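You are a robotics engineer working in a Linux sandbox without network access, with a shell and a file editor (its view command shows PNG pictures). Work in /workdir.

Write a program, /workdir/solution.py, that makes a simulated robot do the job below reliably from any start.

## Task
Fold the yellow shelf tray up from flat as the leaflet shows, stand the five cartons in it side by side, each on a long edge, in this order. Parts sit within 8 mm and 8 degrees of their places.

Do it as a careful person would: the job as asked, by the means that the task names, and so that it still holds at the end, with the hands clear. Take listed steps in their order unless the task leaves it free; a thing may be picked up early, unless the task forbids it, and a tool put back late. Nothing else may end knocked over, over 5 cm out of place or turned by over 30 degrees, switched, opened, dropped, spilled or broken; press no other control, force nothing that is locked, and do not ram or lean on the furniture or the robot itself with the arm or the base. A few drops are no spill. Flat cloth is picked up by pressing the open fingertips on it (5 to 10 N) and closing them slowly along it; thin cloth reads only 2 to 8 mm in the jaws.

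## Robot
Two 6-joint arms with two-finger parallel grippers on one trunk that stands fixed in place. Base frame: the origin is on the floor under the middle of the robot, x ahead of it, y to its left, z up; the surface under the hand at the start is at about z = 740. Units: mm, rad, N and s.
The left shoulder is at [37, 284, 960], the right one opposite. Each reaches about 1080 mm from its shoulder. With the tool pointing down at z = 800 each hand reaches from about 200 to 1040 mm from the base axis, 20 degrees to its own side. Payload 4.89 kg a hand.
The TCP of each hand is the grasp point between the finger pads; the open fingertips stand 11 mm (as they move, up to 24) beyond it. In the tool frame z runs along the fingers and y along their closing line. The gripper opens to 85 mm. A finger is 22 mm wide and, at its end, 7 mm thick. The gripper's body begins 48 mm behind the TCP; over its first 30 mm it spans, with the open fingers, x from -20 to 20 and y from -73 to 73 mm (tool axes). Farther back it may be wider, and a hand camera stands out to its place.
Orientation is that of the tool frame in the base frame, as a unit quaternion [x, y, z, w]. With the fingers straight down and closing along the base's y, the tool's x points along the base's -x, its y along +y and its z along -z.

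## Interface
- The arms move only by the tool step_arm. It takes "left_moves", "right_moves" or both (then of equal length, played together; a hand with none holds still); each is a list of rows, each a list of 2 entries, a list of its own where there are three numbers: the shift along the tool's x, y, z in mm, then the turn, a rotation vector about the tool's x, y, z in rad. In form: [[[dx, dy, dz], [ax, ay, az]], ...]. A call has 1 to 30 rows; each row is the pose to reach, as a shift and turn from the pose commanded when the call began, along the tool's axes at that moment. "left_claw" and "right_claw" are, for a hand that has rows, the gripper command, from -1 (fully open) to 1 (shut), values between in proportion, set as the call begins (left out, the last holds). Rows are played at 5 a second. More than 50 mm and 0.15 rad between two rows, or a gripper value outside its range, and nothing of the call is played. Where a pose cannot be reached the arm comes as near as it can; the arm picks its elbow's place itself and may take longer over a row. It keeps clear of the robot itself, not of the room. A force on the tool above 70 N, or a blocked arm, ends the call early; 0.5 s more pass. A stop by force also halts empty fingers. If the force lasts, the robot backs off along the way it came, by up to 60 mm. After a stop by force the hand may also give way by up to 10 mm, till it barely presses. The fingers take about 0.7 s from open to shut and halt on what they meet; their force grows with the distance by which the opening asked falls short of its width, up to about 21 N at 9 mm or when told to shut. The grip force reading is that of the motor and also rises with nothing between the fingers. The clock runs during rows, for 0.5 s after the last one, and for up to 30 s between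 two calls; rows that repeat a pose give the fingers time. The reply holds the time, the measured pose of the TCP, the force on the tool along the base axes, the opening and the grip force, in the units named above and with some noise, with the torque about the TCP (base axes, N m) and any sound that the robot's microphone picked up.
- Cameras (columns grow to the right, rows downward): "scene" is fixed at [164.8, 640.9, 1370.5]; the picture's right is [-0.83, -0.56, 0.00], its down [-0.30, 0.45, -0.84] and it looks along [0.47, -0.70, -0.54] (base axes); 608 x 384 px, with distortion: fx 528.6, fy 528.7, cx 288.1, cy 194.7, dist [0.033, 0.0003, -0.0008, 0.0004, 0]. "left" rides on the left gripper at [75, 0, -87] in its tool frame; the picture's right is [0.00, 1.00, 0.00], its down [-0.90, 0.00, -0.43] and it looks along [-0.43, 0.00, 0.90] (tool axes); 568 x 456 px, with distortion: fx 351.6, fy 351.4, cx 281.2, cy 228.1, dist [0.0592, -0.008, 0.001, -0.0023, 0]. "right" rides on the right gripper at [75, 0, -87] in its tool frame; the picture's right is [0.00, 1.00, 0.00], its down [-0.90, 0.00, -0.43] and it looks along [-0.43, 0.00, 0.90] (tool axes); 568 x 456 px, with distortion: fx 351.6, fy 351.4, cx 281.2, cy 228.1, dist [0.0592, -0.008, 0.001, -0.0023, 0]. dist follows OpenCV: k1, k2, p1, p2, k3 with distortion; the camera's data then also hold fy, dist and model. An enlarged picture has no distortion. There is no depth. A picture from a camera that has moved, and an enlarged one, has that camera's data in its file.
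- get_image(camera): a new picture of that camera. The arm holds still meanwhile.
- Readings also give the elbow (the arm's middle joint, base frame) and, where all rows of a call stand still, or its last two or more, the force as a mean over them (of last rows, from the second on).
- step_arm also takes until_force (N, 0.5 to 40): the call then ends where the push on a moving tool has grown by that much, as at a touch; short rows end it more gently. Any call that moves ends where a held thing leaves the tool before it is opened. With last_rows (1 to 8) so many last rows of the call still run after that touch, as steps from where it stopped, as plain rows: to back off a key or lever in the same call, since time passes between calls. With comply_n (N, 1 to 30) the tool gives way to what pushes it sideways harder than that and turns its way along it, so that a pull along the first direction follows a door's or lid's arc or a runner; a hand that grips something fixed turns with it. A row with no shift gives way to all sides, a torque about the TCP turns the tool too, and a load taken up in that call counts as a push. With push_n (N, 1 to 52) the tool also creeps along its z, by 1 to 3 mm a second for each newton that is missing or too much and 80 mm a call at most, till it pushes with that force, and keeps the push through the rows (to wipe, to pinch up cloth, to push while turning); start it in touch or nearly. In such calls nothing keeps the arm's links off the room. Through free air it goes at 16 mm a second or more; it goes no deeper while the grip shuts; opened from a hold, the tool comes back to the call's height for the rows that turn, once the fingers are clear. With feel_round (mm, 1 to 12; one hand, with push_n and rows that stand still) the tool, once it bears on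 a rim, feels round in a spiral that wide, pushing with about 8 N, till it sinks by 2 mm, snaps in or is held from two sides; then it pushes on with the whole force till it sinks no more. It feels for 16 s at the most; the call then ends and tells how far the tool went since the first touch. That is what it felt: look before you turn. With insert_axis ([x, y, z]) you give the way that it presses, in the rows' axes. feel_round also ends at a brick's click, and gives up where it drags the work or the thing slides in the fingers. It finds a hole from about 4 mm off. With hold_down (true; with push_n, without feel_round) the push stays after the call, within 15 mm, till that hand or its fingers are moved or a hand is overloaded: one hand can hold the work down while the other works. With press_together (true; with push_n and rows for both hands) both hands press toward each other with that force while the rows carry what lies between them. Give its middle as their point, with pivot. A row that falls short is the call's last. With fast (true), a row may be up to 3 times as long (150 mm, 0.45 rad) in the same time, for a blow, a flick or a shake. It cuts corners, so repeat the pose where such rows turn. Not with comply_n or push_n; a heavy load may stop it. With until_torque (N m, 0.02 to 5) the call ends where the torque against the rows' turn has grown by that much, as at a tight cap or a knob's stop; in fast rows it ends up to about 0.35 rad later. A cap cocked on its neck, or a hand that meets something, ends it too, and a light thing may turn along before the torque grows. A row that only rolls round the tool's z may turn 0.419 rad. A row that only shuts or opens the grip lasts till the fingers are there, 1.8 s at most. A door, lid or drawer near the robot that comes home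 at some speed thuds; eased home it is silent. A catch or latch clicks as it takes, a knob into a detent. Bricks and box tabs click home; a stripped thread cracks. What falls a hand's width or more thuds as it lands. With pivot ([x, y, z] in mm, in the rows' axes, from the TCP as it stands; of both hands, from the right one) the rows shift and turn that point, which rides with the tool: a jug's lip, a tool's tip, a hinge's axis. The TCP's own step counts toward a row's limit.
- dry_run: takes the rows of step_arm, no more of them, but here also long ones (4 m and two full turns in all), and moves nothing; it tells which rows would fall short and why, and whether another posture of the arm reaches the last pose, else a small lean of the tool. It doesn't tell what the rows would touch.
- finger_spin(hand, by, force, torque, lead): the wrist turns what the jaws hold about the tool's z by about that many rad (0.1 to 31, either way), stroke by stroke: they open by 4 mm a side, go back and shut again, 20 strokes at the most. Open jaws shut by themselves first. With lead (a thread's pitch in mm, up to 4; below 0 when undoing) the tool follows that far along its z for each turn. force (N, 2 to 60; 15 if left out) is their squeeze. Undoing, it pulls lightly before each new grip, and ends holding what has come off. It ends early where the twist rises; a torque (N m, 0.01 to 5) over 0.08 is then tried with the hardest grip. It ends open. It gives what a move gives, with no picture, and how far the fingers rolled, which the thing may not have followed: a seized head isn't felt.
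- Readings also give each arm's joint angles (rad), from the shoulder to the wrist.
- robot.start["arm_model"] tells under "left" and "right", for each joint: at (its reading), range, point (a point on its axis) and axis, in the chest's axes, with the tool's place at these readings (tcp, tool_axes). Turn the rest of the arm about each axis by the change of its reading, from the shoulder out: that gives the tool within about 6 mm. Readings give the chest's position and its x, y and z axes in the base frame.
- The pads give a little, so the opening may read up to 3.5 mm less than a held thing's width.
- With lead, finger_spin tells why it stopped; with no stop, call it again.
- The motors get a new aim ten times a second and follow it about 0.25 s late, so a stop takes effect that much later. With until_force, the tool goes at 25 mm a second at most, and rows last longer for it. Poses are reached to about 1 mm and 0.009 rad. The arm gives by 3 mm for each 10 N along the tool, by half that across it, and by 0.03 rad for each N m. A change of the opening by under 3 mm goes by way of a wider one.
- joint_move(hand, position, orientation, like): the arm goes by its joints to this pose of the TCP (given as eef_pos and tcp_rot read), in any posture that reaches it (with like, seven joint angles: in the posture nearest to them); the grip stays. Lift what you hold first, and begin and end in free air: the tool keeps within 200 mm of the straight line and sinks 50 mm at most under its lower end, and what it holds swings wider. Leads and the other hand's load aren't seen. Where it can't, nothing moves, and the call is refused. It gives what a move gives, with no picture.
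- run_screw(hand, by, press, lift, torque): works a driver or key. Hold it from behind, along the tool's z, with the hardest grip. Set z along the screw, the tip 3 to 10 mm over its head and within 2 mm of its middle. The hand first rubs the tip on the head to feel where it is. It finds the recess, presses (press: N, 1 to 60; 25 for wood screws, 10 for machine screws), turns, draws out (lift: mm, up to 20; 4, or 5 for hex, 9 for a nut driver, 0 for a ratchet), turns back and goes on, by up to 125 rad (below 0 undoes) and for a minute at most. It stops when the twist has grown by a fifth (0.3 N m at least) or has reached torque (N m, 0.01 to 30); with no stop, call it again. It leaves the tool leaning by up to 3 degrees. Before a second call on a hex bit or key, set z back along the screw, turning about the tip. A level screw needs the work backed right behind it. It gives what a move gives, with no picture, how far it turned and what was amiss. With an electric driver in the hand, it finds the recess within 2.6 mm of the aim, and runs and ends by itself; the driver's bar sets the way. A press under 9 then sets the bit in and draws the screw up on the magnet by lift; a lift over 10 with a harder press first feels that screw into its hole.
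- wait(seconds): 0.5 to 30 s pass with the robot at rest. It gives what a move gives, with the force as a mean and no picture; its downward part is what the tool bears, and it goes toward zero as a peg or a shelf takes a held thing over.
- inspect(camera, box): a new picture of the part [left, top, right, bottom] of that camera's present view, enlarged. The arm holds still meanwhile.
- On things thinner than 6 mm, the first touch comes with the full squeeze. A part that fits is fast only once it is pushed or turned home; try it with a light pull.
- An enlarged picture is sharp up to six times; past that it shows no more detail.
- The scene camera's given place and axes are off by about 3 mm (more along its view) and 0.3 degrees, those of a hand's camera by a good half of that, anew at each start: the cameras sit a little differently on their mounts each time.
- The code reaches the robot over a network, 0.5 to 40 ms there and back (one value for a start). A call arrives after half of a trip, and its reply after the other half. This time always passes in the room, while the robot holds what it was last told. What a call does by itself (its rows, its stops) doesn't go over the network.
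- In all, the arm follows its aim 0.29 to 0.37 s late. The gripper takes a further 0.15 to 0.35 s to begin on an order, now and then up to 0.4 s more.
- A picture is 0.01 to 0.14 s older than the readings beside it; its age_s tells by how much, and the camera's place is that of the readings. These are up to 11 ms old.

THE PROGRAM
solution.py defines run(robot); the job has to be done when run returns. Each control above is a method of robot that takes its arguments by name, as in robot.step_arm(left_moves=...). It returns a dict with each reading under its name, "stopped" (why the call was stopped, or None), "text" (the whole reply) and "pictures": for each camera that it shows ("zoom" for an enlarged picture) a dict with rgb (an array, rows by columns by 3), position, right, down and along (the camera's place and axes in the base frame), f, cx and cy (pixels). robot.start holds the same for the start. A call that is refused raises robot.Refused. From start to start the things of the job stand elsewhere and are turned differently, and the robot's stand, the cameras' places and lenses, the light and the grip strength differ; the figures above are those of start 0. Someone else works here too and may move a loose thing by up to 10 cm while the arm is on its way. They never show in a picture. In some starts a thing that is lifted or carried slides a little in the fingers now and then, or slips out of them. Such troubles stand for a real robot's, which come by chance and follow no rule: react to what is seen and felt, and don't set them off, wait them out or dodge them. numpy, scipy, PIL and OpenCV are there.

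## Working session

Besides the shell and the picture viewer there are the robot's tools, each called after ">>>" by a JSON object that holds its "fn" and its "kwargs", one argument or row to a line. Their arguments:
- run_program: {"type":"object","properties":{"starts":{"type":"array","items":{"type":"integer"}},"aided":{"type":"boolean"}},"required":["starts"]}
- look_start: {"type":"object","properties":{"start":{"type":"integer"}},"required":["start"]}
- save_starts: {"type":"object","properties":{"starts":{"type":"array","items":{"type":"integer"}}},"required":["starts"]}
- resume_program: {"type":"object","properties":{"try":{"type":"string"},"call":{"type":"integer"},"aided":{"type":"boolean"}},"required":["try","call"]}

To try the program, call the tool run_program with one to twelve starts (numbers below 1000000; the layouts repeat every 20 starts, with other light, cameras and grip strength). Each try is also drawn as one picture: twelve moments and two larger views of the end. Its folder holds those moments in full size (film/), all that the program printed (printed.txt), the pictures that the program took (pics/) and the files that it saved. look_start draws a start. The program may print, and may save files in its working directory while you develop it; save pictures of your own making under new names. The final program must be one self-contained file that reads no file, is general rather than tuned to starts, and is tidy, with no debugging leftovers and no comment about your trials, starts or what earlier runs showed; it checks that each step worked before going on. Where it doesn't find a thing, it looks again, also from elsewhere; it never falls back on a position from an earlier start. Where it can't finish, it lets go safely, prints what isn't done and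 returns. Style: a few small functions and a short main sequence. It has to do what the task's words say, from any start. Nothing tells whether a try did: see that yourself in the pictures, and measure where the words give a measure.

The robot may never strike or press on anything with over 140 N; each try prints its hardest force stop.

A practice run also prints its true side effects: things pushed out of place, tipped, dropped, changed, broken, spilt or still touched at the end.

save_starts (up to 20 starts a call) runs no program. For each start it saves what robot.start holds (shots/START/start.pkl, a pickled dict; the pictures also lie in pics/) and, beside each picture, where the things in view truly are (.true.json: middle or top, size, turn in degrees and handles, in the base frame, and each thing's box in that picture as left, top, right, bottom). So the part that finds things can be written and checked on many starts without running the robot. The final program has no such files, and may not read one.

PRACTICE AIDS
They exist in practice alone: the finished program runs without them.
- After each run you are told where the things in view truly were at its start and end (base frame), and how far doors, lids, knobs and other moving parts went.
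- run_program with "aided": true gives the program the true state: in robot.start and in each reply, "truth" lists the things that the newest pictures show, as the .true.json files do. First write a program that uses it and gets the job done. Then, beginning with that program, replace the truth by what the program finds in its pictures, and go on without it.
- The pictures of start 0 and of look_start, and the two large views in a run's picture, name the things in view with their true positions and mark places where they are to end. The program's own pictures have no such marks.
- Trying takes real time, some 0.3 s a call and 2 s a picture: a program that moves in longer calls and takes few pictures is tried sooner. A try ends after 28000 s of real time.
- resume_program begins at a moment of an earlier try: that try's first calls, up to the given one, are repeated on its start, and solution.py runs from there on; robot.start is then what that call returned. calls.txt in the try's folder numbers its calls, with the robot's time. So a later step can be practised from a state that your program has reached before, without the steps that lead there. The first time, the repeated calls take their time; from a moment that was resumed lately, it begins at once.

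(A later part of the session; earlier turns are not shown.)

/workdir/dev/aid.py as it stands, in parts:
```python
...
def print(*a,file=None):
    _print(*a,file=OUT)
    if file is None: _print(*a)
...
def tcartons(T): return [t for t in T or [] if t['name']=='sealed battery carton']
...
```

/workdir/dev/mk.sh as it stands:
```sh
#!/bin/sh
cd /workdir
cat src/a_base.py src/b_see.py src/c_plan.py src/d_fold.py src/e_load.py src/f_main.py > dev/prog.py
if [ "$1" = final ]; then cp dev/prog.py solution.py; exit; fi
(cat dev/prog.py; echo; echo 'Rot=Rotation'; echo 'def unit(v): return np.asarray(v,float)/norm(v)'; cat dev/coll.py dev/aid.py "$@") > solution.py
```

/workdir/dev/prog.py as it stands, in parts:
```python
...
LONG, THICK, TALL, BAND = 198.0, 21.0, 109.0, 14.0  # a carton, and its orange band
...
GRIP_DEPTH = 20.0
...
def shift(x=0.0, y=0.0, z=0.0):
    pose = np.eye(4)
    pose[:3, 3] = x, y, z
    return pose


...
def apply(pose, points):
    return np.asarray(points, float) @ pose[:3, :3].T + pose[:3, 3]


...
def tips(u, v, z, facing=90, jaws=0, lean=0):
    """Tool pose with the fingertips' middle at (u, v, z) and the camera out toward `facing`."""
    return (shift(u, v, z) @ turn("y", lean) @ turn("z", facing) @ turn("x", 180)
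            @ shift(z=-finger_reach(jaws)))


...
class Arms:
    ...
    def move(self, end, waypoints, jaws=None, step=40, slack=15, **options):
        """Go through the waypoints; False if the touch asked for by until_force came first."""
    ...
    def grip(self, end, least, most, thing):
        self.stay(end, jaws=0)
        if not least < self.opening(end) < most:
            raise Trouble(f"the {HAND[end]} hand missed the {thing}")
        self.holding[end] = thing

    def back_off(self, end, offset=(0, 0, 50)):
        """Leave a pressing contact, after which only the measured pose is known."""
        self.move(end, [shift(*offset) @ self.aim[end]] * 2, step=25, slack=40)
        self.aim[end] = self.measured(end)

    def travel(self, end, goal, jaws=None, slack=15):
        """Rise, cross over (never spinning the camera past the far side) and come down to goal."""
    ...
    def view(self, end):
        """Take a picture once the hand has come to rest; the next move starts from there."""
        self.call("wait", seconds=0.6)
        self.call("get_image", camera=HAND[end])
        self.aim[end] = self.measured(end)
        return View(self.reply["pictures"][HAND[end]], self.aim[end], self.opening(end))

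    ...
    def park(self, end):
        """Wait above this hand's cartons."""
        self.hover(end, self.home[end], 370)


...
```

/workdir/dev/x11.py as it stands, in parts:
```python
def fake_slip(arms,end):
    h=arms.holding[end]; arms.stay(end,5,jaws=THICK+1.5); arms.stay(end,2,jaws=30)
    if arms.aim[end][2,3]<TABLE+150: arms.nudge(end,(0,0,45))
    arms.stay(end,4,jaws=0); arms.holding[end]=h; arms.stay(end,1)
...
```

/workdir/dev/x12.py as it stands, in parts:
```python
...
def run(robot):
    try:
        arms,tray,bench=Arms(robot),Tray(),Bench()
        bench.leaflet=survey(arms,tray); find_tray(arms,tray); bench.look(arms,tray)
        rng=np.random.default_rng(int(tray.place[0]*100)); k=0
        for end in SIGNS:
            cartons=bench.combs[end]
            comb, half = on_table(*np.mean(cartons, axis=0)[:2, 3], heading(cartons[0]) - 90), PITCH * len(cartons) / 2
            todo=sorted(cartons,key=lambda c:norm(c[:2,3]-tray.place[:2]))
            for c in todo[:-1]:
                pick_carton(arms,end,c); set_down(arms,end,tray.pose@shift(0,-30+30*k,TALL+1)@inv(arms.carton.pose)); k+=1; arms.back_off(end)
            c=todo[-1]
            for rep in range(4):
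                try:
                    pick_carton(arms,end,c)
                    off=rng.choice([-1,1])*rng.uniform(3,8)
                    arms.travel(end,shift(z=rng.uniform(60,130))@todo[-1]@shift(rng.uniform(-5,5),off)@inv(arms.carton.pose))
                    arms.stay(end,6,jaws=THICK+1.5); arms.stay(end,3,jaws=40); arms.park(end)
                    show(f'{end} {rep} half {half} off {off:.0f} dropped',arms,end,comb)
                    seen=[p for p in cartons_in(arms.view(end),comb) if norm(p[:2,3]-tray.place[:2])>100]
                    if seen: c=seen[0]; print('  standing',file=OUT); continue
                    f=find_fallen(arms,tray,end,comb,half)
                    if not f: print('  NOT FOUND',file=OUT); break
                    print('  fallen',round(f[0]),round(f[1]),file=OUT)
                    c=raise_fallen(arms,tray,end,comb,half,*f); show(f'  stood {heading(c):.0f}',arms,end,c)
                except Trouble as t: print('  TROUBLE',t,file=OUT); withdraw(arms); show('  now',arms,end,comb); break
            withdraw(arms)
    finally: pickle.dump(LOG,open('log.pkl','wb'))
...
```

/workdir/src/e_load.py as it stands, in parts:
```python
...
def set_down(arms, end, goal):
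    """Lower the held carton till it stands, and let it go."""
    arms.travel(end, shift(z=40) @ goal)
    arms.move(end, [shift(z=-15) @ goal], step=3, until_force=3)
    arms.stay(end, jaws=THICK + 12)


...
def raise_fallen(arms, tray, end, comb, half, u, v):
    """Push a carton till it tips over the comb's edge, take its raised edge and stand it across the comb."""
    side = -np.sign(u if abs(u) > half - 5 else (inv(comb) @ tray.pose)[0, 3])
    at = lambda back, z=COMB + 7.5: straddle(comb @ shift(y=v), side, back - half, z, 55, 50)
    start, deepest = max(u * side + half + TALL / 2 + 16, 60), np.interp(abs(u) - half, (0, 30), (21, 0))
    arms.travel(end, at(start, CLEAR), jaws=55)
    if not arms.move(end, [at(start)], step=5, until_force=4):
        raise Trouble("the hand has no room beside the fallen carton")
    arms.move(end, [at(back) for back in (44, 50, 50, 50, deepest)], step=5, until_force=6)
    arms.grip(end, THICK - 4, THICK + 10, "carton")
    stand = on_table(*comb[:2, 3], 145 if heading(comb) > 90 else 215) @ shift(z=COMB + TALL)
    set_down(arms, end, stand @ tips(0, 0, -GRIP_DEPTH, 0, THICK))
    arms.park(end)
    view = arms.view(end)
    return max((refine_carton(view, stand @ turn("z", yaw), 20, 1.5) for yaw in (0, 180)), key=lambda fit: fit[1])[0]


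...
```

```bash
cd /workdir; for f in runs/067_*; do echo == $f; grep -v " tray \|held\|NOTE heard\|set_down" $f/dev.txt | cut -c1-200; done
```

```text
== runs/067_start0
1 0 half 84.0 off -8 dropped [([10.0, 7.0], 40.0, 90, 89)]
  fallen 13 -6
  before grip [([22.0, 6.0, 50.0], 117)] [0.7, 0.3, -1.2]
  stood 35 [([1.0, -4.0], 85.0, 180, 0)]
1 1 half 84.0 off -7 dropped [([7.0, 1.0], 40.0, 90, -90)]
  fallen 11 3
  before grip [([-1.0, 3.0, 56.0], 67)] [-0.8, 0.5, 0.3]
  stood 35 [([1.0, -3.0], 85.0, 0, 0)]
1 2 half 84.0 off 6 dropped [([100.0, 8.0], 33.0, 116, -90)]
  fallen 92 6
  before grip [([1.0, -5.0, 53.0], 116)] [-0.7, -0.6, 0.2]
  stood 35 [([1.0, -4.0], 85.0, 180, 0)]
1 3 half 84.0 off 5 dropped [([109.0, 16.0], 31.0, 70, -86)]
  fallen 104 15
  before grip [([1.0, -2.0, 63.0], 68)] [0.3, 0.4, 0.7]
  stood 34 [([1.0, -4.0], 85.0, 0, 0)]
-1 0 half 56.0 off -4 dropped [([-79.0, 12.0], 31.0, 114, -90)]
  fallen -72 11
  before grip [([-2.0, 3.0, 59.0], 114)] [-0.4, 0.0, 0.0]
  stood 35 [([1.0, -1.0], 84.0, 180, 0)]
-1 1 half 56.0 off 8 dropped [([20.0, -5.0], 40.0, 90, 89)]
  fallen 15 -5
  before grip [([3.0, -6.0, 49.0], 63)] [0.3, -0.4, -0.2]
  stood 35 [([1.0, -1.0], 84.0, 0, 0)]
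-1 2 half 56.0 off 3 dropped [([-28.0, -9.0], 60.0, 0, 89)]
  standing
-1 3 half 56.0 off -4 dropped [([-76.0, 11.0], 32.0, 115, -90)]
  fallen -71 10
  before grip [([1.0, 3.0, 53.0], 114)] [-0.2, 0.4, 0.6]
  stood 36 [([2.0, -1.0], 84.0, 180, -1)]
== runs/067_start2
1 0 half 84.0 off 4 dropped [([111.0, 9.0], 30.0, 112, 90)]
  fallen 99 10
  before grip [([-0.0, -1.0, 61.0], 112)] [0.7, 0.6, -0.7]
  stood 146 [([-3.0, 45.0], 40.0, 90, -1)]
  TROUBLE the carton is not where it was
  now [([-27.0, 38.0], 40.0, 90, 32)]
-1 0 half 56.0 off 6 dropped [([16.0, 8.0], 40.0, 90, -90)]
  fallen 14 8
  before grip [([-4.0, -4.0, 57.0], 114)] [0.7, 0.4, -0.2]
  stood 35 [([-0.0, -0.0], 84.0, 180, 0)]
-1 1 half 56.0 off 6 dropped [([19.0, 6.0], 40.0, 90, -90)]
  fallen 16 0
  before grip [([9.0, -3.0, 55.0], 66)] [0.4, -0.8, 0.3]
  stood 35 [([0.0, -1.0], 84.0, 0, 0)]
-1 2 half 56.0 off -4 dropped [([-29.0, 1.0], 60.0, 0, -90)]
  standing
-1 3 half 56.0 off -3 dropped [([-30.0, 6.0], 60.0, 0, -90)]
  standing
== runs/067_start9
1 0 half 84.0 off 6 dropped [([102.0, 0.0], 33.0, 116, -90)]
  fallen 93 -1
  before grip [([-1.0, -5.0, 53.0], 116)] [0.3, -0.6, -1.2]
  stood 34 [([1.0, -2.0], 85.0, 180, 1)]
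1 1 half 84.0 off 7 dropped [([110.0, -1.0], 31.0, 67, -89)]
  fallen 100 -1
  before grip [([-1.0, -3.0, 60.0], 66)] [-0.3, 0.7, -0.9]
  stood 35 [([1.0, -2.0], 85.0, 0, 0)]
1 2 half 84.0 off 6 dropped [([103.0, 3.0], 33.0, 116, -90)]
  fallen 95 2
  before grip [([0.0, -5.0, 55.0], 116)] [0.3, -0.6, -1.5]
  stood 35 [([1.0, -2.0], 85.0, 180, 0)]
1 3 half 84.0 off 5 dropped [([112.0, 7.0], 30.0, 68, -90)]
  fallen 101 6
  before grip [([2.0, -1.0, 63.0], 68)] [0.0, -0.5, 0.3]
  stood 205 [([9.0, 69.0], 40.0, 90, 9)]
-1 0 half 56.0 off -3 dropped [([-30.0, -5.0], 60.0, 0, 89)]
  standing
-1 1 half 56.0 off 6 dropped [([15.0, 8.0], 40.0, 90, 90)]
  fallen 15 11
  before grip [([-4.0, -3.0, 55.0], 114)] [-0.2, -0.2, -0.9]
  stood 326 [([3.0, 1.0], 84.0, 180, 0)]
-1 2 half 56.0 off -4 dropped [([-94.0, 3.0], 28.0, 70, 90)]
  fallen -90 6
  before grip [([0.0, 3.0, 69.0], 73)] [0.2, -0.6, 0.1]
  TROUBLE the right hand missed the carton
  now [([-114.0, 3.0], 10.0, 90, 90)]
```

```bash
cd /workdir; grep "raise_fallen" runs/067_start2/trace.txt | head -18 | cut -c1-170; echo; grep "raise_fallen" runs/067_start9/trace.txt | grep "grip\|set_down" | cut -c1-170 | head -24
```

```text
97 left travel/raise_fallen/run/<module> p=[612.  330.2 167.5] f=[-0.4, -0.7, -0.5] w=55.1 c=0 g=0.2 ow=85.2
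102 left raise_fallen/run/<module>/_run_code p=[613.9 329.6  70.8] f=[0.6, 0.3, -0.2] w=55.1 c=0 g=0.1 ow=85.2
106 left raise_fallen/run/<module>/_run_code p=[591.9 375.8  69.9] f=[0.6, -0.2, -0.1] w=55.5 c=0 g=0.0 ow=85.2
109 left grip/_g/raise_fallen p=[592.4 376.5  69.9] f=[0.8, 0.3, -0.1] w=22.3 c=0 g=28.1 ow=85.2
111 left travel/set_down/raise_fallen/run p=[592.  378.8 246.6] f=[0.3, -0.5, -0.9] w=22.1 c=0 g=28.0 ow=85.2
114 left travel/set_down/raise_fallen/run p=[631.5 311.  183.1] f=[-0.5, 0.7, -0.2] w=22.1 c=0 g=27.6 ow=85.2
117 left set_down/raise_fallen/run/<module> p=[632.7 309.7 152.8] f=[1.1, 0.1, -0.2] w=22.1 c=0 g=27.2 ow=85.2
119 left set_down/raise_fallen/run p=[632.7 309.7 152.8] f=[-0.6, -0.8, -0.1] w=33.3 c=0 g=0.1 ow=85.2
120 left travel/hover/park/raise_fallen p=[631.  309.2 159.3] f=[-0.3, -0.8, 0.2] w=33.3 c=0 g=0.0 ow=85.2
122 left travel/hover/park/raise_fallen p=[609.  310.4 383. ] f=[1.2, 0.1, 0.3] w=84.9 c=0 g=0.0 ow=85.2
188 right travel/raise_fallen/run/<module> p=[ 499.4 -328.5  170.4] f=[0.4, 0.2, -0.4] w=55.2 c=0 g=0.1 ow=84.8
192 right raise_fallen/run/<module>/_run_code p=[ 499.9 -326.5   73. ] f=[0.1, -0.3, 0.2] w=55.2 c=0 g=0.1 ow=84.8
198 right raise_fallen/run/<module>/_run_code p=[ 507.6 -236.9   72.2] f=[-0.6, 0.0, -1.1] w=55.2 c=0 g=0.1 ow=84.8
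201 right grip/_g/raise_fallen p=[ 507.4 -237.    72.1] f=[0.0, -0.2, 1.5] w=22.5 c=0 g=28.1 ow=84.8
202 right travel/set_down/raise_fallen/run p=[ 505.  -235.3  247.8] f=[-0.9, -0.3, -0.8] w=21.4 c=0 g=28.2 ow=84.8
205 right travel/set_down/raise_fallen/run p=[ 512.2 -274.8  182.3] f=[-0.3, -0.5, -0.8] w=21.4 c=0 g=27.7 ow=84.8
209 right set_down/raise_fallen/run/<module> p=[ 513.3 -272.9  150.1] f=[-0.3, 0.1, 1.4] w=21.4 c=0 g=27.6 ow=84.8
210 right set_down/raise_fallen/run p=[ 513.3 -272.9  150.1] f=[-0.4, -0.2, 0.5] w=32.9 c=0 g=0.0 ow=84.8

108 left grip/_g/raise_fallen p=[629.2 392.2  71. ] f=[0.3, 0.5, 1.1] w=22.3 c=0 g=21.9 ow=85.3
110 left travel/set_down/raise_fallen/run p=[631.  391.3 247.5] f=[-0.4, -0.1, -0.4] w=20.8 c=0 g=21.8 ow=85.3
113 left travel/set_down/raise_fallen/run p=[588.  334.6 182.8] f=[0.4, -0.1, -1.4] w=20.8 c=0 g=21.5 ow=85.3
117 left set_down/raise_fallen/run/<module> p=[589.7 333.8 143.5] f=[-0.1, -1.0, -0.6] w=20.8 c=0 g=21.7 ow=85.3
119 left set_down/raise_fallen/run p=[589.4 334.7 143.5] f=[0.7, -0.5, 0.5] w=33.0 c=0 g=0.1 ow=85.3
170 left grip/_g/raise_fallen p=[634.5 397.   71.8] f=[0.8, -0.1, 0.4] w=21.9 c=0 g=22.0 ow=85.3
172 left travel/set_down/raise_fallen/run p=[634.4 394.1 246.9] f=[0.7, 0.3, 0.1] w=21.4 c=0 g=22.2 ow=85.3
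175 left travel/set_down/raise_fallen/run p=[589.6 331.9 183.3] f=[0.3, -0.2, -0.9] w=21.4 c=0 g=21.5 ow=85.3
178 left set_down/raise_fallen/run/<module> p=[590.3 332.5 152.2] f=[0.2, 0.1, 0.7] w=21.3 c=0 g=21.5 ow=85.3
180 left set_down/raise_fallen/run p=[590.8 332.8 152.2] f=[-0.4, 0.6, 0.4] w=33.6 c=0 g=0.1 ow=85.3
231 left grip/_g/raise_fallen p=[628.6 393.4  72. ] f=[-0.1, 0.1, 1.2] w=21.9 c=0 g=22.0 ow=85.3
233 left travel/set_down/raise_fallen/run p=[629.1 396.4 249.6] f=[-0.2, 0.3, -1.2] w=20.9 c=0 g=21.9 ow=85.3
236 left travel/set_down/raise_fallen/run p=[590.9 332.3 184. ] f=[0.0, 0.7, -0.8] w=20.6 c=0 g=22.0 ow=85.3
240 left set_down/raise_fallen/run/<module> p=[590.6 331.6 145.4] f=[0.1, -0.6, -1.4] w=20.6 c=0 g=22.3 ow=85.3
242 left set_down/raise_fallen/run p=[590.6 331.7 145.8] f=[0.1, -0.3, 0.2] w=32.7 c=0 g=0.0 ow=85.3
292 left grip/_g/raise_fallen p=[628.2 400.1  71.7] f=[0.6, 0.1, 0.8] w=21.4 c=0 g=22.0 ow=85.3
294 left travel/set_down/raise_fallen/run p=[625.3 398.5 249. ] f=[-0.4, 0.0, -0.9] w=21.4 c=0 g=21.6 ow=85.3
298 left travel/set_down/raise_fallen/run p=[591.8 332.1 184. ] f=[0.1, 1.4, -0.9] w=21.4 c=0 g=21.2 ow=85.3
300 left set_down/raise_fallen/run/<module> p=[592.  333.  156.5] f=[-0.1, -0.3, -0.2] w=21.4 c=0 g=21.8 ow=85.3
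303 left set_down/raise_fallen/run p=[591.9 332.9 156.4] f=[-0.1, -0.1, 0.5] w=32.6 c=0 g=0.0 ow=85.3
405 right grip/_g/raise_fallen p=[ 555.9 -283.8   71.1] f=[-0.1, 0.7, 0.4] w=22.8 c=0 g=21.8 ow=85.4
407 right travel/set_down/raise_fallen/run p=[ 555.4 -282.   245.9] f=[0.3, 0.3, -0.2] w=20.7 c=0 g=21.4 ow=85.4
410 right travel/set_down/raise_fallen/run p=[ 578.6 -313.9  182. ] f=[0.7, -0.5, -1.0] w=20.7 c=0 g=21.6 ow=85.4
414 right set_down/raise_fallen/run/<module> p=[ 579.9 -313.   149.2] f=[-1.1, 0.8, 0.7] w=20.7 c=0 g=21.9 ow=85.4
```

```bash
cd /workdir; python - <<'E'
p='src/e_load.py'; s=open(p).read()
s=s.replace("    start, deepest = max(u * side + half + TALL / 2 + 16, 60), np.interp(abs(u) - half, (0, 30), (21, 0))\n","    start = max(u * side + half + TALL / 2 + 16, 60)\n")
s=s.replace("(44, 50, 50, 50, deepest)","(44, 50, 50, 50, 20)")
s=s.replace("""    set_down(arms, end, stand @ tips(0, 0, -GRIP_DEPTH, 0, THICK))
    arms.park(end)
""","""    goal = stand @ tips(0, 0, -GRIP_DEPTH, 0, THICK)
    set_down(arms, end, goal)
    arms.move(end, [goal], step=3, until_force=3)
    arms.grip(end, THICK - 4, THICK + 3, "carton")  # a deeper grip sets it upright
    set_down(arms, end, goal)
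    arms.park(end)
""")
open(p,'w').write(s)
E
sed -i 's/off=rng.choice(\[-1,1\])\*rng.uniform(3,8)/off=rng.choice([-1,1])*rng.uniform(4,8)/' dev/x12.py; dev/mk.sh dev/x12.py
```

```text
(no output)
```

>>> {"fn": "run_program", "kwargs": {
  "starts": [2,9,13],
  "aided": true
}}

```text
start 2: the program ran to its end; ended at 503 s after 331 calls; force stops 0; side effects: none; picture: runs/068_start2/film.png
truly, at the start (base frame, mm): yellow shelf tray middle [605.0, -3.0, 741.0], turned 115.0 degrees; sealed battery carton middle [612.0, 362.0, 800.0], turned 23.0 degrees; sealed battery carton middle [634.0, 311.0, 800.0], turned 23.0 degrees; sealed battery carton middle [656.0, 259.0, 800.0], turned 23.0 degrees; sealed battery carton middle [518.0, -248.0, 800.0], turned -4.0 degrees; sealed battery carton middle [514.0, -304.0, 800.0], turned -4.0 degrees; carton comb middle [634.0, 311.0, 755.0], turned -67.0 degrees; yellow shelf tray right inner wall middle [524.0, 169.0, 741.0], turned to -0.0 degrees (shut 90.0, open 0.0); yellow shelf tray right front ear middle [622.0, 148.0, 741.0], turned to 0.0 degrees (shut 90.0, open 0.0); yellow shelf tray right wall top middle [536.0, 144.0, 741.0], turned to -0.0 degrees (shut 90.0, open 0.0); yellow shelf tray right outer wall middle [548.0, 118.0, 741.0], turned to 0.0 degrees (shut 90.0, open 0.0); yellow shelf tray left inner wall middle [686.0, -175.0, 741.0], turned to -0.0 degrees (shut 90.0, open 0.0); yellow shelf tray left wall top middle [674.0, -150.0, 741.0], turned to -0.0 degrees (shut 90.0, open 0.0); yellow shelf tray left back ear middle [589.0, -154.0, 741.0], turned to 0.0 degrees (shut 90.0, open 0.0); yellow shelf tray left outer wall middle [662.0, -124.0, 741.0],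 turned to 0.0 degrees (shut 90.0, open 0.0); carton comb middle [516.0, -276.0, 755.0], turned -94.0 degrees
truly, at the end (base frame, mm): yellow shelf tray middle [605.0, -3.0, 741.0], turned 115.0 degrees; sealed battery carton middle [608.0, 360.0, 800.0], turned -157.0 degrees; sealed battery carton middle [602.0, -4.0, 796.0], turned -65.0 degrees; sealed battery carton middle [633.0, 9.0, 796.0], turned -64.0 degrees; sealed battery carton middle [576.0, -14.0, 796.0], turned -65.0 degrees; sealed battery carton middle [515.0, -277.0, 824.0], turned -145.0 degrees; carton comb middle [516.0, -276.0, 755.0], turned -94.0 degrees; carton comb middle [634.0, 311.0, 755.0], turned -67.0 degrees; yellow shelf tray left back ear middle [589.0, -154.0, 741.0], turned to 0.0 degrees (shut 90.0, open 0.0); yellow shelf tray right front ear middle [622.0, 148.0, 741.0], turned to 0.1 degrees (shut 90.0, open 0.0); yellow shelf tray right inner wall middle [524.0, 169.0, 741.0], turned to -0.0 degrees (shut 90.0, open 0.0); yellow shelf tray right wall top middle [536.0, 144.0, 741.0], turned to -0.0 degrees (shut 90.0, open 0.0); yellow shelf tray right outer wall middle [548.0, 118.0, 741.0], turned to 0.1 degrees (shut 90.0, open 0.0); yellow shelf tray left inner wall middle [686.0, -175.0, 741.0], turned to -0.0 degrees (shut 90.0, open 0.0); yellow shelf tray left wall top middle [675.0, -150.0, 741.0], turned to -0.0 degrees (shut 90.0, open 0.0); yellow shelf tray left outer wall middle [662.0, -124.0, 741.0], turned to 0.1 degrees (shut 90.0, open 0.0)
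truly, parts that move: yellow shelf tray right inner wall turns from 90 (shut) to 0 (open) degrees: -0 at the start, -0 to -0 on the way, -0 at the end; yellow shelf tray right front ear turns from 90 (shut) to 0 (open) degrees: 0 at the start, 0 to 0.1 on the way, 0.1 at the end; yellow shelf tray right wall top turns from 90 (shut) to 0 (open) degrees: -0 at the start, -0 to -0 on the way, -0 at the end; yellow shelf tray right outer wall turns from 90 (shut) to 0 (open) degrees: 0 at the start, 0 to 0.1 on the way, 0.1 at the end; yellow shelf tray left inner wall turns from 90 (shut) to 0 (open) degrees: -0 at the start, -0 to -0 on the way, -0 at the end; yellow shelf tray left wall top turns from 90 (shut) to 0 (open) degrees: -0 at the start, -0 to -0 on the way, -0 at the end; yellow shelf tray left back ear turns from 90 (shut) to 0 (open) degrees: 0 at the start, 0 to 0.1 on the way, 0 at the end; yellow shelf tray left outer wall turns from 90 (shut) to 0 (open) degrees: 0 at the start, 0 to 0.1 on the way, 0.1 at the end
NOTE heard: thud, thud ['stay', 'run']
NOTE heard: thud ['stay', 'run']

start 9: the program ran to its end; ended at 562 s after 350 calls; force stops 0; side effects: none; picture: runs/068_start9/film.png
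truly, at the start (base frame, mm): yellow shelf tray middle [583.0, -76.0, 741.0], turned -138.0 degrees; sealed battery carton middle [625.0, 379.0, 800.0], turned -33.0 degrees; sealed battery carton middle [594.0, 332.0, 800.0], turned -33.0 degrees; sealed battery carton middle [564.0, 285.0, 800.0], turned -33.0 degrees; sealed battery carton middle [573.0, -288.0, 800.0], turned 22.0 degrees; sealed battery carton middle [594.0, -339.0, 800.0], turned 22.0 degrees; carton comb middle [584.0, -314.0, 755.0], turned -68.0 degrees; yellow shelf tray right back ear middle [540.0, -221.0, 741.0], turned to 0.0 degrees (shut 90.0, open 0.0); yellow shelf tray back wall middle [637.0, -136.0, 741.0], turned to -0.0 degrees (shut 90.0, open 0.0); yellow shelf tray left front ear middle [626.0, 70.0, 741.0], turned to -0.0 degrees (shut 90.0, open 0.0); carton comb middle [594.0, 332.0, 755.0], turned -123.0 degrees; yellow shelf tray right outer wall middle [483.0, -165.0, 741.0], turned to 0.0 degrees (shut 90.0, open 0.0); yellow shelf tray right wall top middle [462.0, -184.0, 741.0], turned to -0.0 degrees (shut 90.0, open 0.0); yellow shelf tray front wall middle [529.0, -15.0, 741.0], turned to -0.0 degrees (shut 90.0, open 0.0); yellow shelf tray right inner wall middle [441.0, -203.0, 741.0], turned to -0.0 degrees (shut 90.0, open 0.0); yellow shelf tray left outer wall middle [683.0, 14.0, 741.0], turned to 0.0 degrees (shut 90.0, open 0.0)
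truly, at the end (base frame, mm): yellow shelf tray middle [583.0, -76.0, 741.0], turned -138.0 degrees; sealed battery carton middle [574.0, 300.0, 780.0], turned 48.0 degrees; sealed battery carton middle [579.0, -73.0, 796.0], turned -138.0 degrees; sealed battery carton middle [602.0, -99.0, 796.0], turned -138.0 degrees; sealed battery carton middle [558.0, -51.0, 796.0], turned -137.0 degrees; sealed battery carton middle [581.0, -315.0, 824.0], turned -35.0 degrees; carton comb middle [584.0, -313.0, 755.0], turned -68.0 degrees; carton comb middle [594.0, 332.0, 755.0], turned -123.0 degrees; yellow shelf tray right back ear middle [540.0, -221.0, 741.0], turned to 0.0 degrees (shut 90.0, open 0.0); yellow shelf tray right inner wall middle [441.0, -203.0, 741.0], turned to -0.0 degrees (shut 90.0, open 0.0); yellow shelf tray right wall top middle [462.0, -184.0, 741.0], turned to -0.0 degrees (shut 90.0, open 0.0); yellow shelf tray right outer wall middle [483.0, -165.0, 741.0], turned to 0.0 degrees (shut 90.0, open 0.0); yellow shelf tray back wall middle [637.0, -136.0, 741.0], turned to 0.0 degrees (shut 90.0, open 0.0)
truly, parts that move: yellow shelf tray right back ear turns from 90 (shut) to 0 (open) degrees: 0 at the start, 0 to 0 on the way, 0 at the end; yellow shelf tray back wall turns from 90 (shut) to 0 (open) degrees: -0 at the start, -0 to 0.1 on the way, 0 at the end; yellow shelf tray left front ear turns from 90 (shut) to 0 (open) degrees: -0 at the start, -0 to 0.1 on the way, 0.1 at the end; yellow shelf tray right outer wall turns from 90 (shut) to 0 (open) degrees: 0 at the start, 0 to 0 on the way, 0 at the end; yellow shelf tray right wall top turns from 90 (shut) to 0 (open) degrees: -0 at the start, -0 to -0 on the way, -0 at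 the end; yellow shelf tray front wall turns from 90 (shut) to 0 (open) degrees: -0 at the start, -0 to 0.1 on the way, 0.1 at the end; yellow shelf tray right inner wall turns from 90 (shut) to 0 (open) degrees: -0 at the start, -0 to -0 on the way, -0 at the end; yellow shelf tray left outer wall turns from 90 (shut) to 0 (open) degrees: 0 at the start, 0 to 0.1 on the way, 0.1 at the end
NOTE heard: thud ['stay', 'run']
NOTE heard: thud ['stay', 'grip']
NOTE heard: thud ['stay', 'run']
NOTE heard: thud ['stay', 'run']

start 13: the program ran to its end; ended at 701 s after 426 calls; force stops 0; side effects: st carton4 was dropped, not set down; st carton0 was dropped, not set down; picture: runs/068_start13/film.png
truly, at the start (base frame, mm): yellow shelf tray middle [568.0, -68.0, 741.0], turned 63.0 degrees; sealed battery carton middle [579.0, 384.0, 800.0], turned 23.0 degrees; sealed battery carton middle [601.0, 333.0, 800.0], turned 23.0 degrees; sealed battery carton middle [623.0, 281.0, 800.0], turned 23.0 degrees; sealed battery carton middle [621.0, -357.0, 800.0], turned -32.0 degrees; sealed battery carton middle [591.0, -404.0, 800.0], turned -32.0 degrees; carton comb middle [606.0, -380.0, 755.0], turned -122.0 degrees; yellow shelf tray right back ear middle [556.0, 83.0, 741.0], turned to 0.0 degrees (shut 90.0, open 0.0); yellow shelf tray right inner wall middle [655.0, 101.0, 741.0], turned to -0.0 degrees (shut 90.0, open 0.0); yellow shelf tray right wall top middle [642.0, 77.0, 741.0], turned to -0.0 degrees (shut 90.0, open 0.0); yellow shelf tray left front ear middle [580.0, -219.0, 741.0], turned to -0.0 degrees (shut 90.0, open 0.0); carton comb middle [601.0, 333.0, 755.0], turned -67.0 degrees; yellow shelf tray right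 outer wall middle [629.0, 51.0, 741.0], turned to 0.0 degrees (shut 90.0, open 0.0); yellow shelf tray back wall middle [496.0, -31.0, 741.0], turned to -0.0 degrees (shut 90.0, open 0.0); yellow shelf tray left inner wall middle [482.0, -237.0, 741.0], turned to -0.0 degrees (shut 90.0, open 0.0); yellow plug middle [576.0, -652.0, 746.0], turned 179.0 degrees
truly, at the end (base frame, mm): yellow shelf tray middle [568.0, -68.0, 741.0], turned 63.0 degrees; sealed battery carton middle [602.0, 335.0, 825.0], turned 145.0 degrees; sealed battery carton middle [572.0, -71.0, 796.0], turned -117.0 degrees; sealed battery carton middle [599.0, -85.0, 796.0], turned -117.0 degrees; sealed battery carton middle [546.0, -56.0, 796.0], turned -117.0 degrees; sealed battery carton middle [607.0, -388.0, 824.0], turned -145.0 degrees; carton comb middle [605.0, -381.0, 755.0], turned -122.0 degrees; carton comb middle [601.0, 333.0, 755.0], turned -67.0 degrees; yellow shelf tray left front ear middle [580.0, -219.0, 741.0], turned to 0.0 degrees (shut 90.0, open 0.0); yellow shelf tray left inner wall middle [482.0, -237.0, 741.0], turned to -0.0 degrees (shut 90.0, open 0.0); yellow shelf tray left wall top middle [495.0, -213.0, 741.0], turned to -0.0 degrees (shut 90.0, open 0.0); yellow shelf tray left outer wall middle [508.0, -187.0, 741.0], turned to 0.1 degrees (shut 90.0, open 0.0)
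truly, parts that move: yellow shelf tray right back ear turns from 90 (shut) to 0 (open) degrees: 0 at the start, 0 to 0.1 on the way, 0.1 at the end; yellow shelf tray right inner wall turns from 90 (shut) to 0 (open) degrees: -0 at the start, -0 to -0 on the way, -0 at the end; yellow shelf tray right wall top turns from 90 (shut) to 0 (open) degrees: -0 at the start, -0 to -0 on the way, -0 at the end; yellow shelf tray left front ear turns from 90 (shut) to 0 (open) degrees: -0 at the start, -0 to 0.1 on the way, 0 at the end; yellow shelf tray right outer wall turns from 90 (shut) to 0 (open) degrees: 0 at the start, 0 to 0.1 on the way, 0.1 at the end; yellow shelf tray back wall turns from 90 (shut) to 0 (open) degrees: -0 at the start, -0 to -0 on the way, 0 at the end; yellow shelf tray left inner wall turns from 90 (shut) to 0 (open) degrees: -0 at the start, -0 to -0 on the way, -0 at the end; yellow shelf tray left wall top turns from 90 (shut) to 0 (open) degrees: -0 at the start, -0 to -0 on the way, -0 at the end
NOTE heard: thud, thud ['stay', 'run']
NOTE heard: thud ['stay', 'run']
NOTE heard: thud ['stay', 'run']
NOTE heard: thud ['stay', 'run']
NOTE heard: thud ['stay', 'run']
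```

```bash
cd /workdir; for f in runs/068_*; do echo == $f; grep -v " tray \|held\|NOTE heard\|set_down" $f/dev.txt | cut -c1-200; done
```

```text
== runs/068_start13
1 0 half 84.0 off 6 dropped [([106.0, 2.0], 32.0, 115, 90)]
  fallen 92 -2
  before grip [([5.0, -3.0, 56.0], 115)] [-0.3, 1.1, 0.6]
  before grip [([4.0, 2.0, 59.0], 180)] [-0.3, 0.4, 0.1]
  stood 325 [([-2.0, -0.0], 85.0, 180, 0)]
1 1 half 84.0 off 5 dropped [([111.0, -6.0], 30.0, 68, 90)]
  fallen 97 -10
  before grip [([3.0, -2.0, 62.0], 67)] [1.1, -0.5, -0.6]
  before grip [([5.0, 11.0, 59.0], 8)] [0.6, 0.3, 0.7]
  stood 325 [([-2.0, -0.0], 85.0, 0, 0)]
1 2 half 84.0 off 5 dropped [([101.0, 5.0], 34.0, 117, 90)]
  fallen 87 -1
  before grip [([4.0, -6.0, 52.0], 117)] [0.8, -0.2, -0.6]
  before grip [([5.0, -0.0, 58.0], 180)] [0.8, -0.3, 0.7]
  stood 325 [([-2.0, -0.0], 85.0, 180, 0)]
1 3 half 84.0 off -5 dropped [([11.0, 3.0], 40.0, 90, 90)]
  fallen 0 1
  before grip [([2.0, 6.0, 52.0], 63)] [0.0, 0.1, -0.6]
  before grip [([2.0, 10.0, 59.0], 6)] [1.2, -0.4, -0.1]
  stood 325 [([-3.0, 0.0], 85.0, 0, 0)]
-1 0 half 56.0 off -8 dropped [([-73.0, 0.0], 33.0, 116, -90)]
  fallen -67 -8
  before grip [([9.0, 5.0, 55.0], 116)] [-0.1, 0.5, 0.0]
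  before grip [([9.0, -4.0, 59.0], 180)] [-0.2, 0.2, 0.4]
  stood 36 [([-1.0, 3.0], 84.0, 180, 0)]
-1 1 half 56.0 off -7 dropped [([-80.0, -5.0], 31.0, 67, -90)]
  fallen -72 -11
  before grip [([3.0, 1.0, 61.0], 67)] [0.2, 0.3, -0.3]
  before grip [([2.0, -6.0, 57.0], 14)] [0.3, -0.6, 1.1]
  stood 35 [([0.0, 3.0], 84.0, 0, 0)]
-1 2 half 56.0 off 5 dropped [([16.0, 8.0], 40.0, 90, -90)]
  fallen 14 5
  before grip [([3.0, -3.0, 57.0], 113)] [-0.4, 0.2, -0.3]
  before grip [([3.0, 8.0, 58.0], 177)] [0.0, 0.7, 0.3]
  stood 35 [([-0.0, 3.0], 84.0, 180, 0)]
-1 3 half 56.0 off -6 dropped [([-82.0, 5.0], 30.0, 67, -90)]
  fallen -74 -1
  before grip [([5.0, 1.0, 62.0], 67)] [0.0, 0.4, 0.2]
  before grip [([4.0, -6.0, 58.0], 14)] [0.3, -1.3, 0.3]
  stood 35 [([0.0, 2.0], 84.0, 0, 0)]
== runs/068_start2
1 0 half 84.0 off 5 dropped [([103.0, 12.0], 32.0, 115, 90)]
  fallen 93 11
  before grip [([2.0, -4.0, 55.0], 115)] [0.5, -0.1, 0.1]
  before grip [([0.0, 3.0, 59.0], 180)] [0.0, 0.9, 0.2]
  stood 325 [([0.0, 1.0], 85.0, 180, 0)]
1 1 half 84.0 off 4 dropped [([55.0, -6.0], 60.0, 180, 90)]
  standing
FAILED MOVE ['travel', 'run', '<module>', '_run_code'] [601.2, 359.7, 989.6] [0.1, -0.3, -0.5] 0.0 goal [604.  359.2 988. ] ["left joints allow a turn about the tool's z of: [3.316, -2.793]"]
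  TROUBLE the carton slipped out of the left hand
  now [([55.0, 2.0], 60.0, 180, 90)]
-1 0 half 56.0 off 6 dropped [([16.0, 7.0], 40.0, 90, -88)]
  fallen 13 6
  before grip [([0.0, -4.0, 51.0], 116)] [-1.1, -0.6, 0.9]
  before grip [([1.0, 1.0, 59.0], 180)] [0.0, 0.0, 0.2]
  stood 35 [([-1.0, -1.0], 84.0, 180, 0)]
-1 1 half 56.0 off 6 dropped [([19.0, 14.0], 40.0, 90, -89)]
  fallen 19 2
  before grip [([15.0, -3.0, 61.0], 66)] [0.1, 0.6, 0.1]
  before grip [([16.0, 9.0, 59.0], 3)] [0.3, -0.2, 0.0]
  stood 35 [([-0.0, -1.0], 84.0, 0, 0)]
-1 2 half 56.0 off 5 dropped [([16.0, 4.0], 40.0, 90, -89)]
  fallen 14 4
  before grip [([-3.0, -2.0, 56.0], 114)] [-0.8, -0.4, -0.1]
  before grip [([-3.0, 6.0, 58.0], 180)] [0.3, -0.3, 0.7]
  stood 35 [([0.0, -1.0], 84.0, 180, 0)]
-1 3 half 56.0 off -7 dropped [([-81.0, -6.0], 31.0, 67, -89)]
  fallen -73 -7
  before grip [([1.0, 2.0, 62.0], 67)] [0.0, -1.0, -0.1]
  before grip [([1.0, -6.0, 59.0], 14)] [0.7, 0.6, -0.1]
  stood 34 [([-0.0, -1.0], 84.0, 0, 1)]
== runs/068_start9
1 0 half 84.0 off 5 dropped [([103.0, 1.0], 33.0, 116, 90)]
  fallen 94 0
  before grip [([0.0, -5.0, 52.0], 116)] [-1.5, -0.6, -0.5]
  before grip [([-1.0, 4.0, 58.0], 180)] [-0.1, -0.2, 0.3]
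  stood 35 [([1.0, -1.0], 85.0, 180, 0)]
1 1 half 84.0 off 7 dropped [([109.0, 2.0], 31.0, 67, 89)]
  fallen 99 2
  before grip [([0.0, -2.0, 60.0], 67)] [0.1, 0.1, -0.2]
  before grip [([-3.0, 8.0, 59.0], 4)] [-0.8, 0.8, -0.3]
  stood 35 [([1.0, -1.0], 85.0, 0, 0)]
1 2 half 84.0 off -4 dropped [([13.0, 3.0], 40.0, 90, -89)]
  fallen 12 -9
  before grip [([30.0, 1.0, 65.0], 112)] [0.2, 0.1, -0.7]
STOP stopped in row 3 (left hand): the force on the tool changed by as much as was asked; the c ['raise_fallen', 'run']
  before grip [([30.0, -6.0, 73.0], 164)] [0.0, 0.1, -1.2]
  TROUBLE the left hand missed the carton
  now [([-36.0, -3.0], 40.0, 90, -9)]
-1 0 half 56.0 off -8 dropped [([-75.0, -7.0], 33.0, 116, 90)]
  fallen -71 -8
  before grip [([2.0, 4.0, 55.0], 116)] [0.2, 0.2, -0.7]
  before grip [([-0.0, -2.0, 60.0], 180)] [-0.6, -0.5, -0.6]
  stood 325 [([3.0, 1.0], 84.0, 180, 0)]
-1 1 half 56.0 off -4 dropped [([-83.0, -4.0], 31.0, 67, 90)]
  fallen -74 -3
  before grip [([-1.0, -0.0, 61.0], 67)] [-0.2, 0.9, -0.9]
  before grip [([0.0, -6.0, 58.0], 13)] [0.0, 0.4, -0.2]
  stood 325 [([4.0, 1.0], 84.0, 0, 0)]
-1 2 half 56.0 off -4 dropped [([-30.0, 13.0], 60.0, 0, 90)]
  standing
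-1 3 half 56.0 off 7 dropped [([14.0, -5.0], 40.0, 90, -89)]
  fallen 11 -1
  before grip [([-2.0, -3.0, 57.0], 114)] [0.4, 0.2, 0.7]
  before grip [([-2.0, 6.0, 58.0], 180)] [0.7, 0.0, -0.2]
  stood 324 [([4.0, 1.0], 84.0, 180, 1)]
```

```bash
cd /workdir; cat dev/x11.py; echo -----; cat dev/x6.py
```

```text
def fake_slip(arms,end):
    h=arms.holding[end]; arms.stay(end,5,jaws=THICK+1.5); arms.stay(end,2,jaws=30)
    if arms.aim[end][2,3]<TABLE+150: arms.nudge(end,(0,0,45))
    arms.stay(end,4,jaws=0); arms.holding[end]=h; arms.stay(end,1)
_lc=lower_carton
def lower_carton(arms,tray,end,along):
    if STATE.get('mode')==0 and tray.cartons in STATE['which'] and ('d',tray.cartons) not in STATE:
        STATE['d',tray.cartons]=1
        arms.move(end,[over_slot(tray,arms.carton,along,10,RIM+STATE['h'])],step=5); fake_slip(arms,end)
    return _lc(arms,tray,end,along)
_pc=pick_carton
def pick_carton(arms,end,carton):
    _pc(arms,end,carton); n=STATE['n']
    if STATE.get('mode')==1 and n in (2,4) and ('d',n) not in STATE:
        STATE['d',n]=1; way=carton[:3,1]*np.sign(carton[1,1])*end
        arms.nudge(end,way*50 if n==2 else -way*28); arms.nudge(end,(0,0,-45),step=4,until_force=3); fake_slip(arms,end)
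_ss=stack_stands
def stack_stands(view,tray):
    r=_ss(view,tray); print('stack',tray.cartons,r,[(apply(inv(tray.pose),t['centre']).round(),t['tilt']) for t in tcartons(view.truth) if norm(np.subtract(t['centre'][:2],tray.place[:2]))<120],file=OUT); return r
_ft2=find_tray
def find_tray(arms,tray):
    v=_ft2(arms,tray)
    if 'mode' not in STATE:
        for p,m,w,h in (((591,-39),0,(1,2,3,4),12),((479,-46),0,(0,),12),((605,-3),0,(4,),50),((653,11),1,(),0),((589,5),0,(2,3),50),((706,-24),1,(),0)):
            if norm(tray.place[:2]-p)<7: STATE.update(mode=m,which=w,h=h)
    return v
-----

_stay=Arms.stay
def _s(self,end,rows=4,**o):
    if STATE.get('hook') and o.get('jaws')==THICK+4 and 1<=STATE['n']<=3:
        foot=self.carton.pose@shift(0,THICK/2,-TALL)
        self.move(end,[self.aim[end]@foot@turn('x',-a)@inv(foot) for a in (2,4,6.5)],step=3)
    return _stay(self,end,rows,**o)
Arms.stay=_s
_ss=stack_stands
def stack_stands(view,tray):
    r=_ss(view,tray); print('stack',tray.cartons,r,[(apply(inv(tray.pose),t['centre']).round(),t['tilt']) for t in tcartons(view.truth) if norm(np.subtract(t['centre'][:2],tray.place[:2]))<120],file=OUT); return r

_ft2=find_tray
def find_tray(arms,tray):
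    v=_ft2(arms,tray)
    if 'hook' not in STATE: STATE['hook']=min(norm(tray.place-p) for p in ((615,-15,114),(591,-39,103)))<8
    return v
```

```bash
cd /workdir; cat > dev/x13.py <<'E'

_pc2=pick_carton
def pick_carton(arms,end,carton):
    _pc2(arms,end,carton); n=STATE['n']
    if 'mode' not in STATE and n==STATE['k'] and 'dd' not in STATE:
        STATE['dd']=1; rng=np.random.default_rng(int(carton[0,3]*100))
        off=rng.choice([-1,1])*rng.uniform(5,8)
        arms.travel(end,shift(z=rng.uniform(60,130))@carton@shift(rng.uniform(-5,5),off)@inv(arms.carton.pose))
        try: fake_slip(arms,end)
        finally:
            arms.back_off(end); arms.park(end); v=arms.view(end)
            print('DROPPED',n,end,round(off),[(apply(inv(carton),t['centre']).round()[:2].tolist(),t['centre'][2]-740,t['tilt']) for t in tcartons(v.truth) if norm(apply(inv(carton),t['centre'])[:2])<170],file=OUT)
_ft3=find_tray
def find_tray(arms,tray):
    v=_ft3(arms,tray); STATE.setdefault('k',int(tray.place[0]*10)%5); return v
E
dev/mk.sh dev/x11.py dev/x13.py
```

```text
(no output)
```

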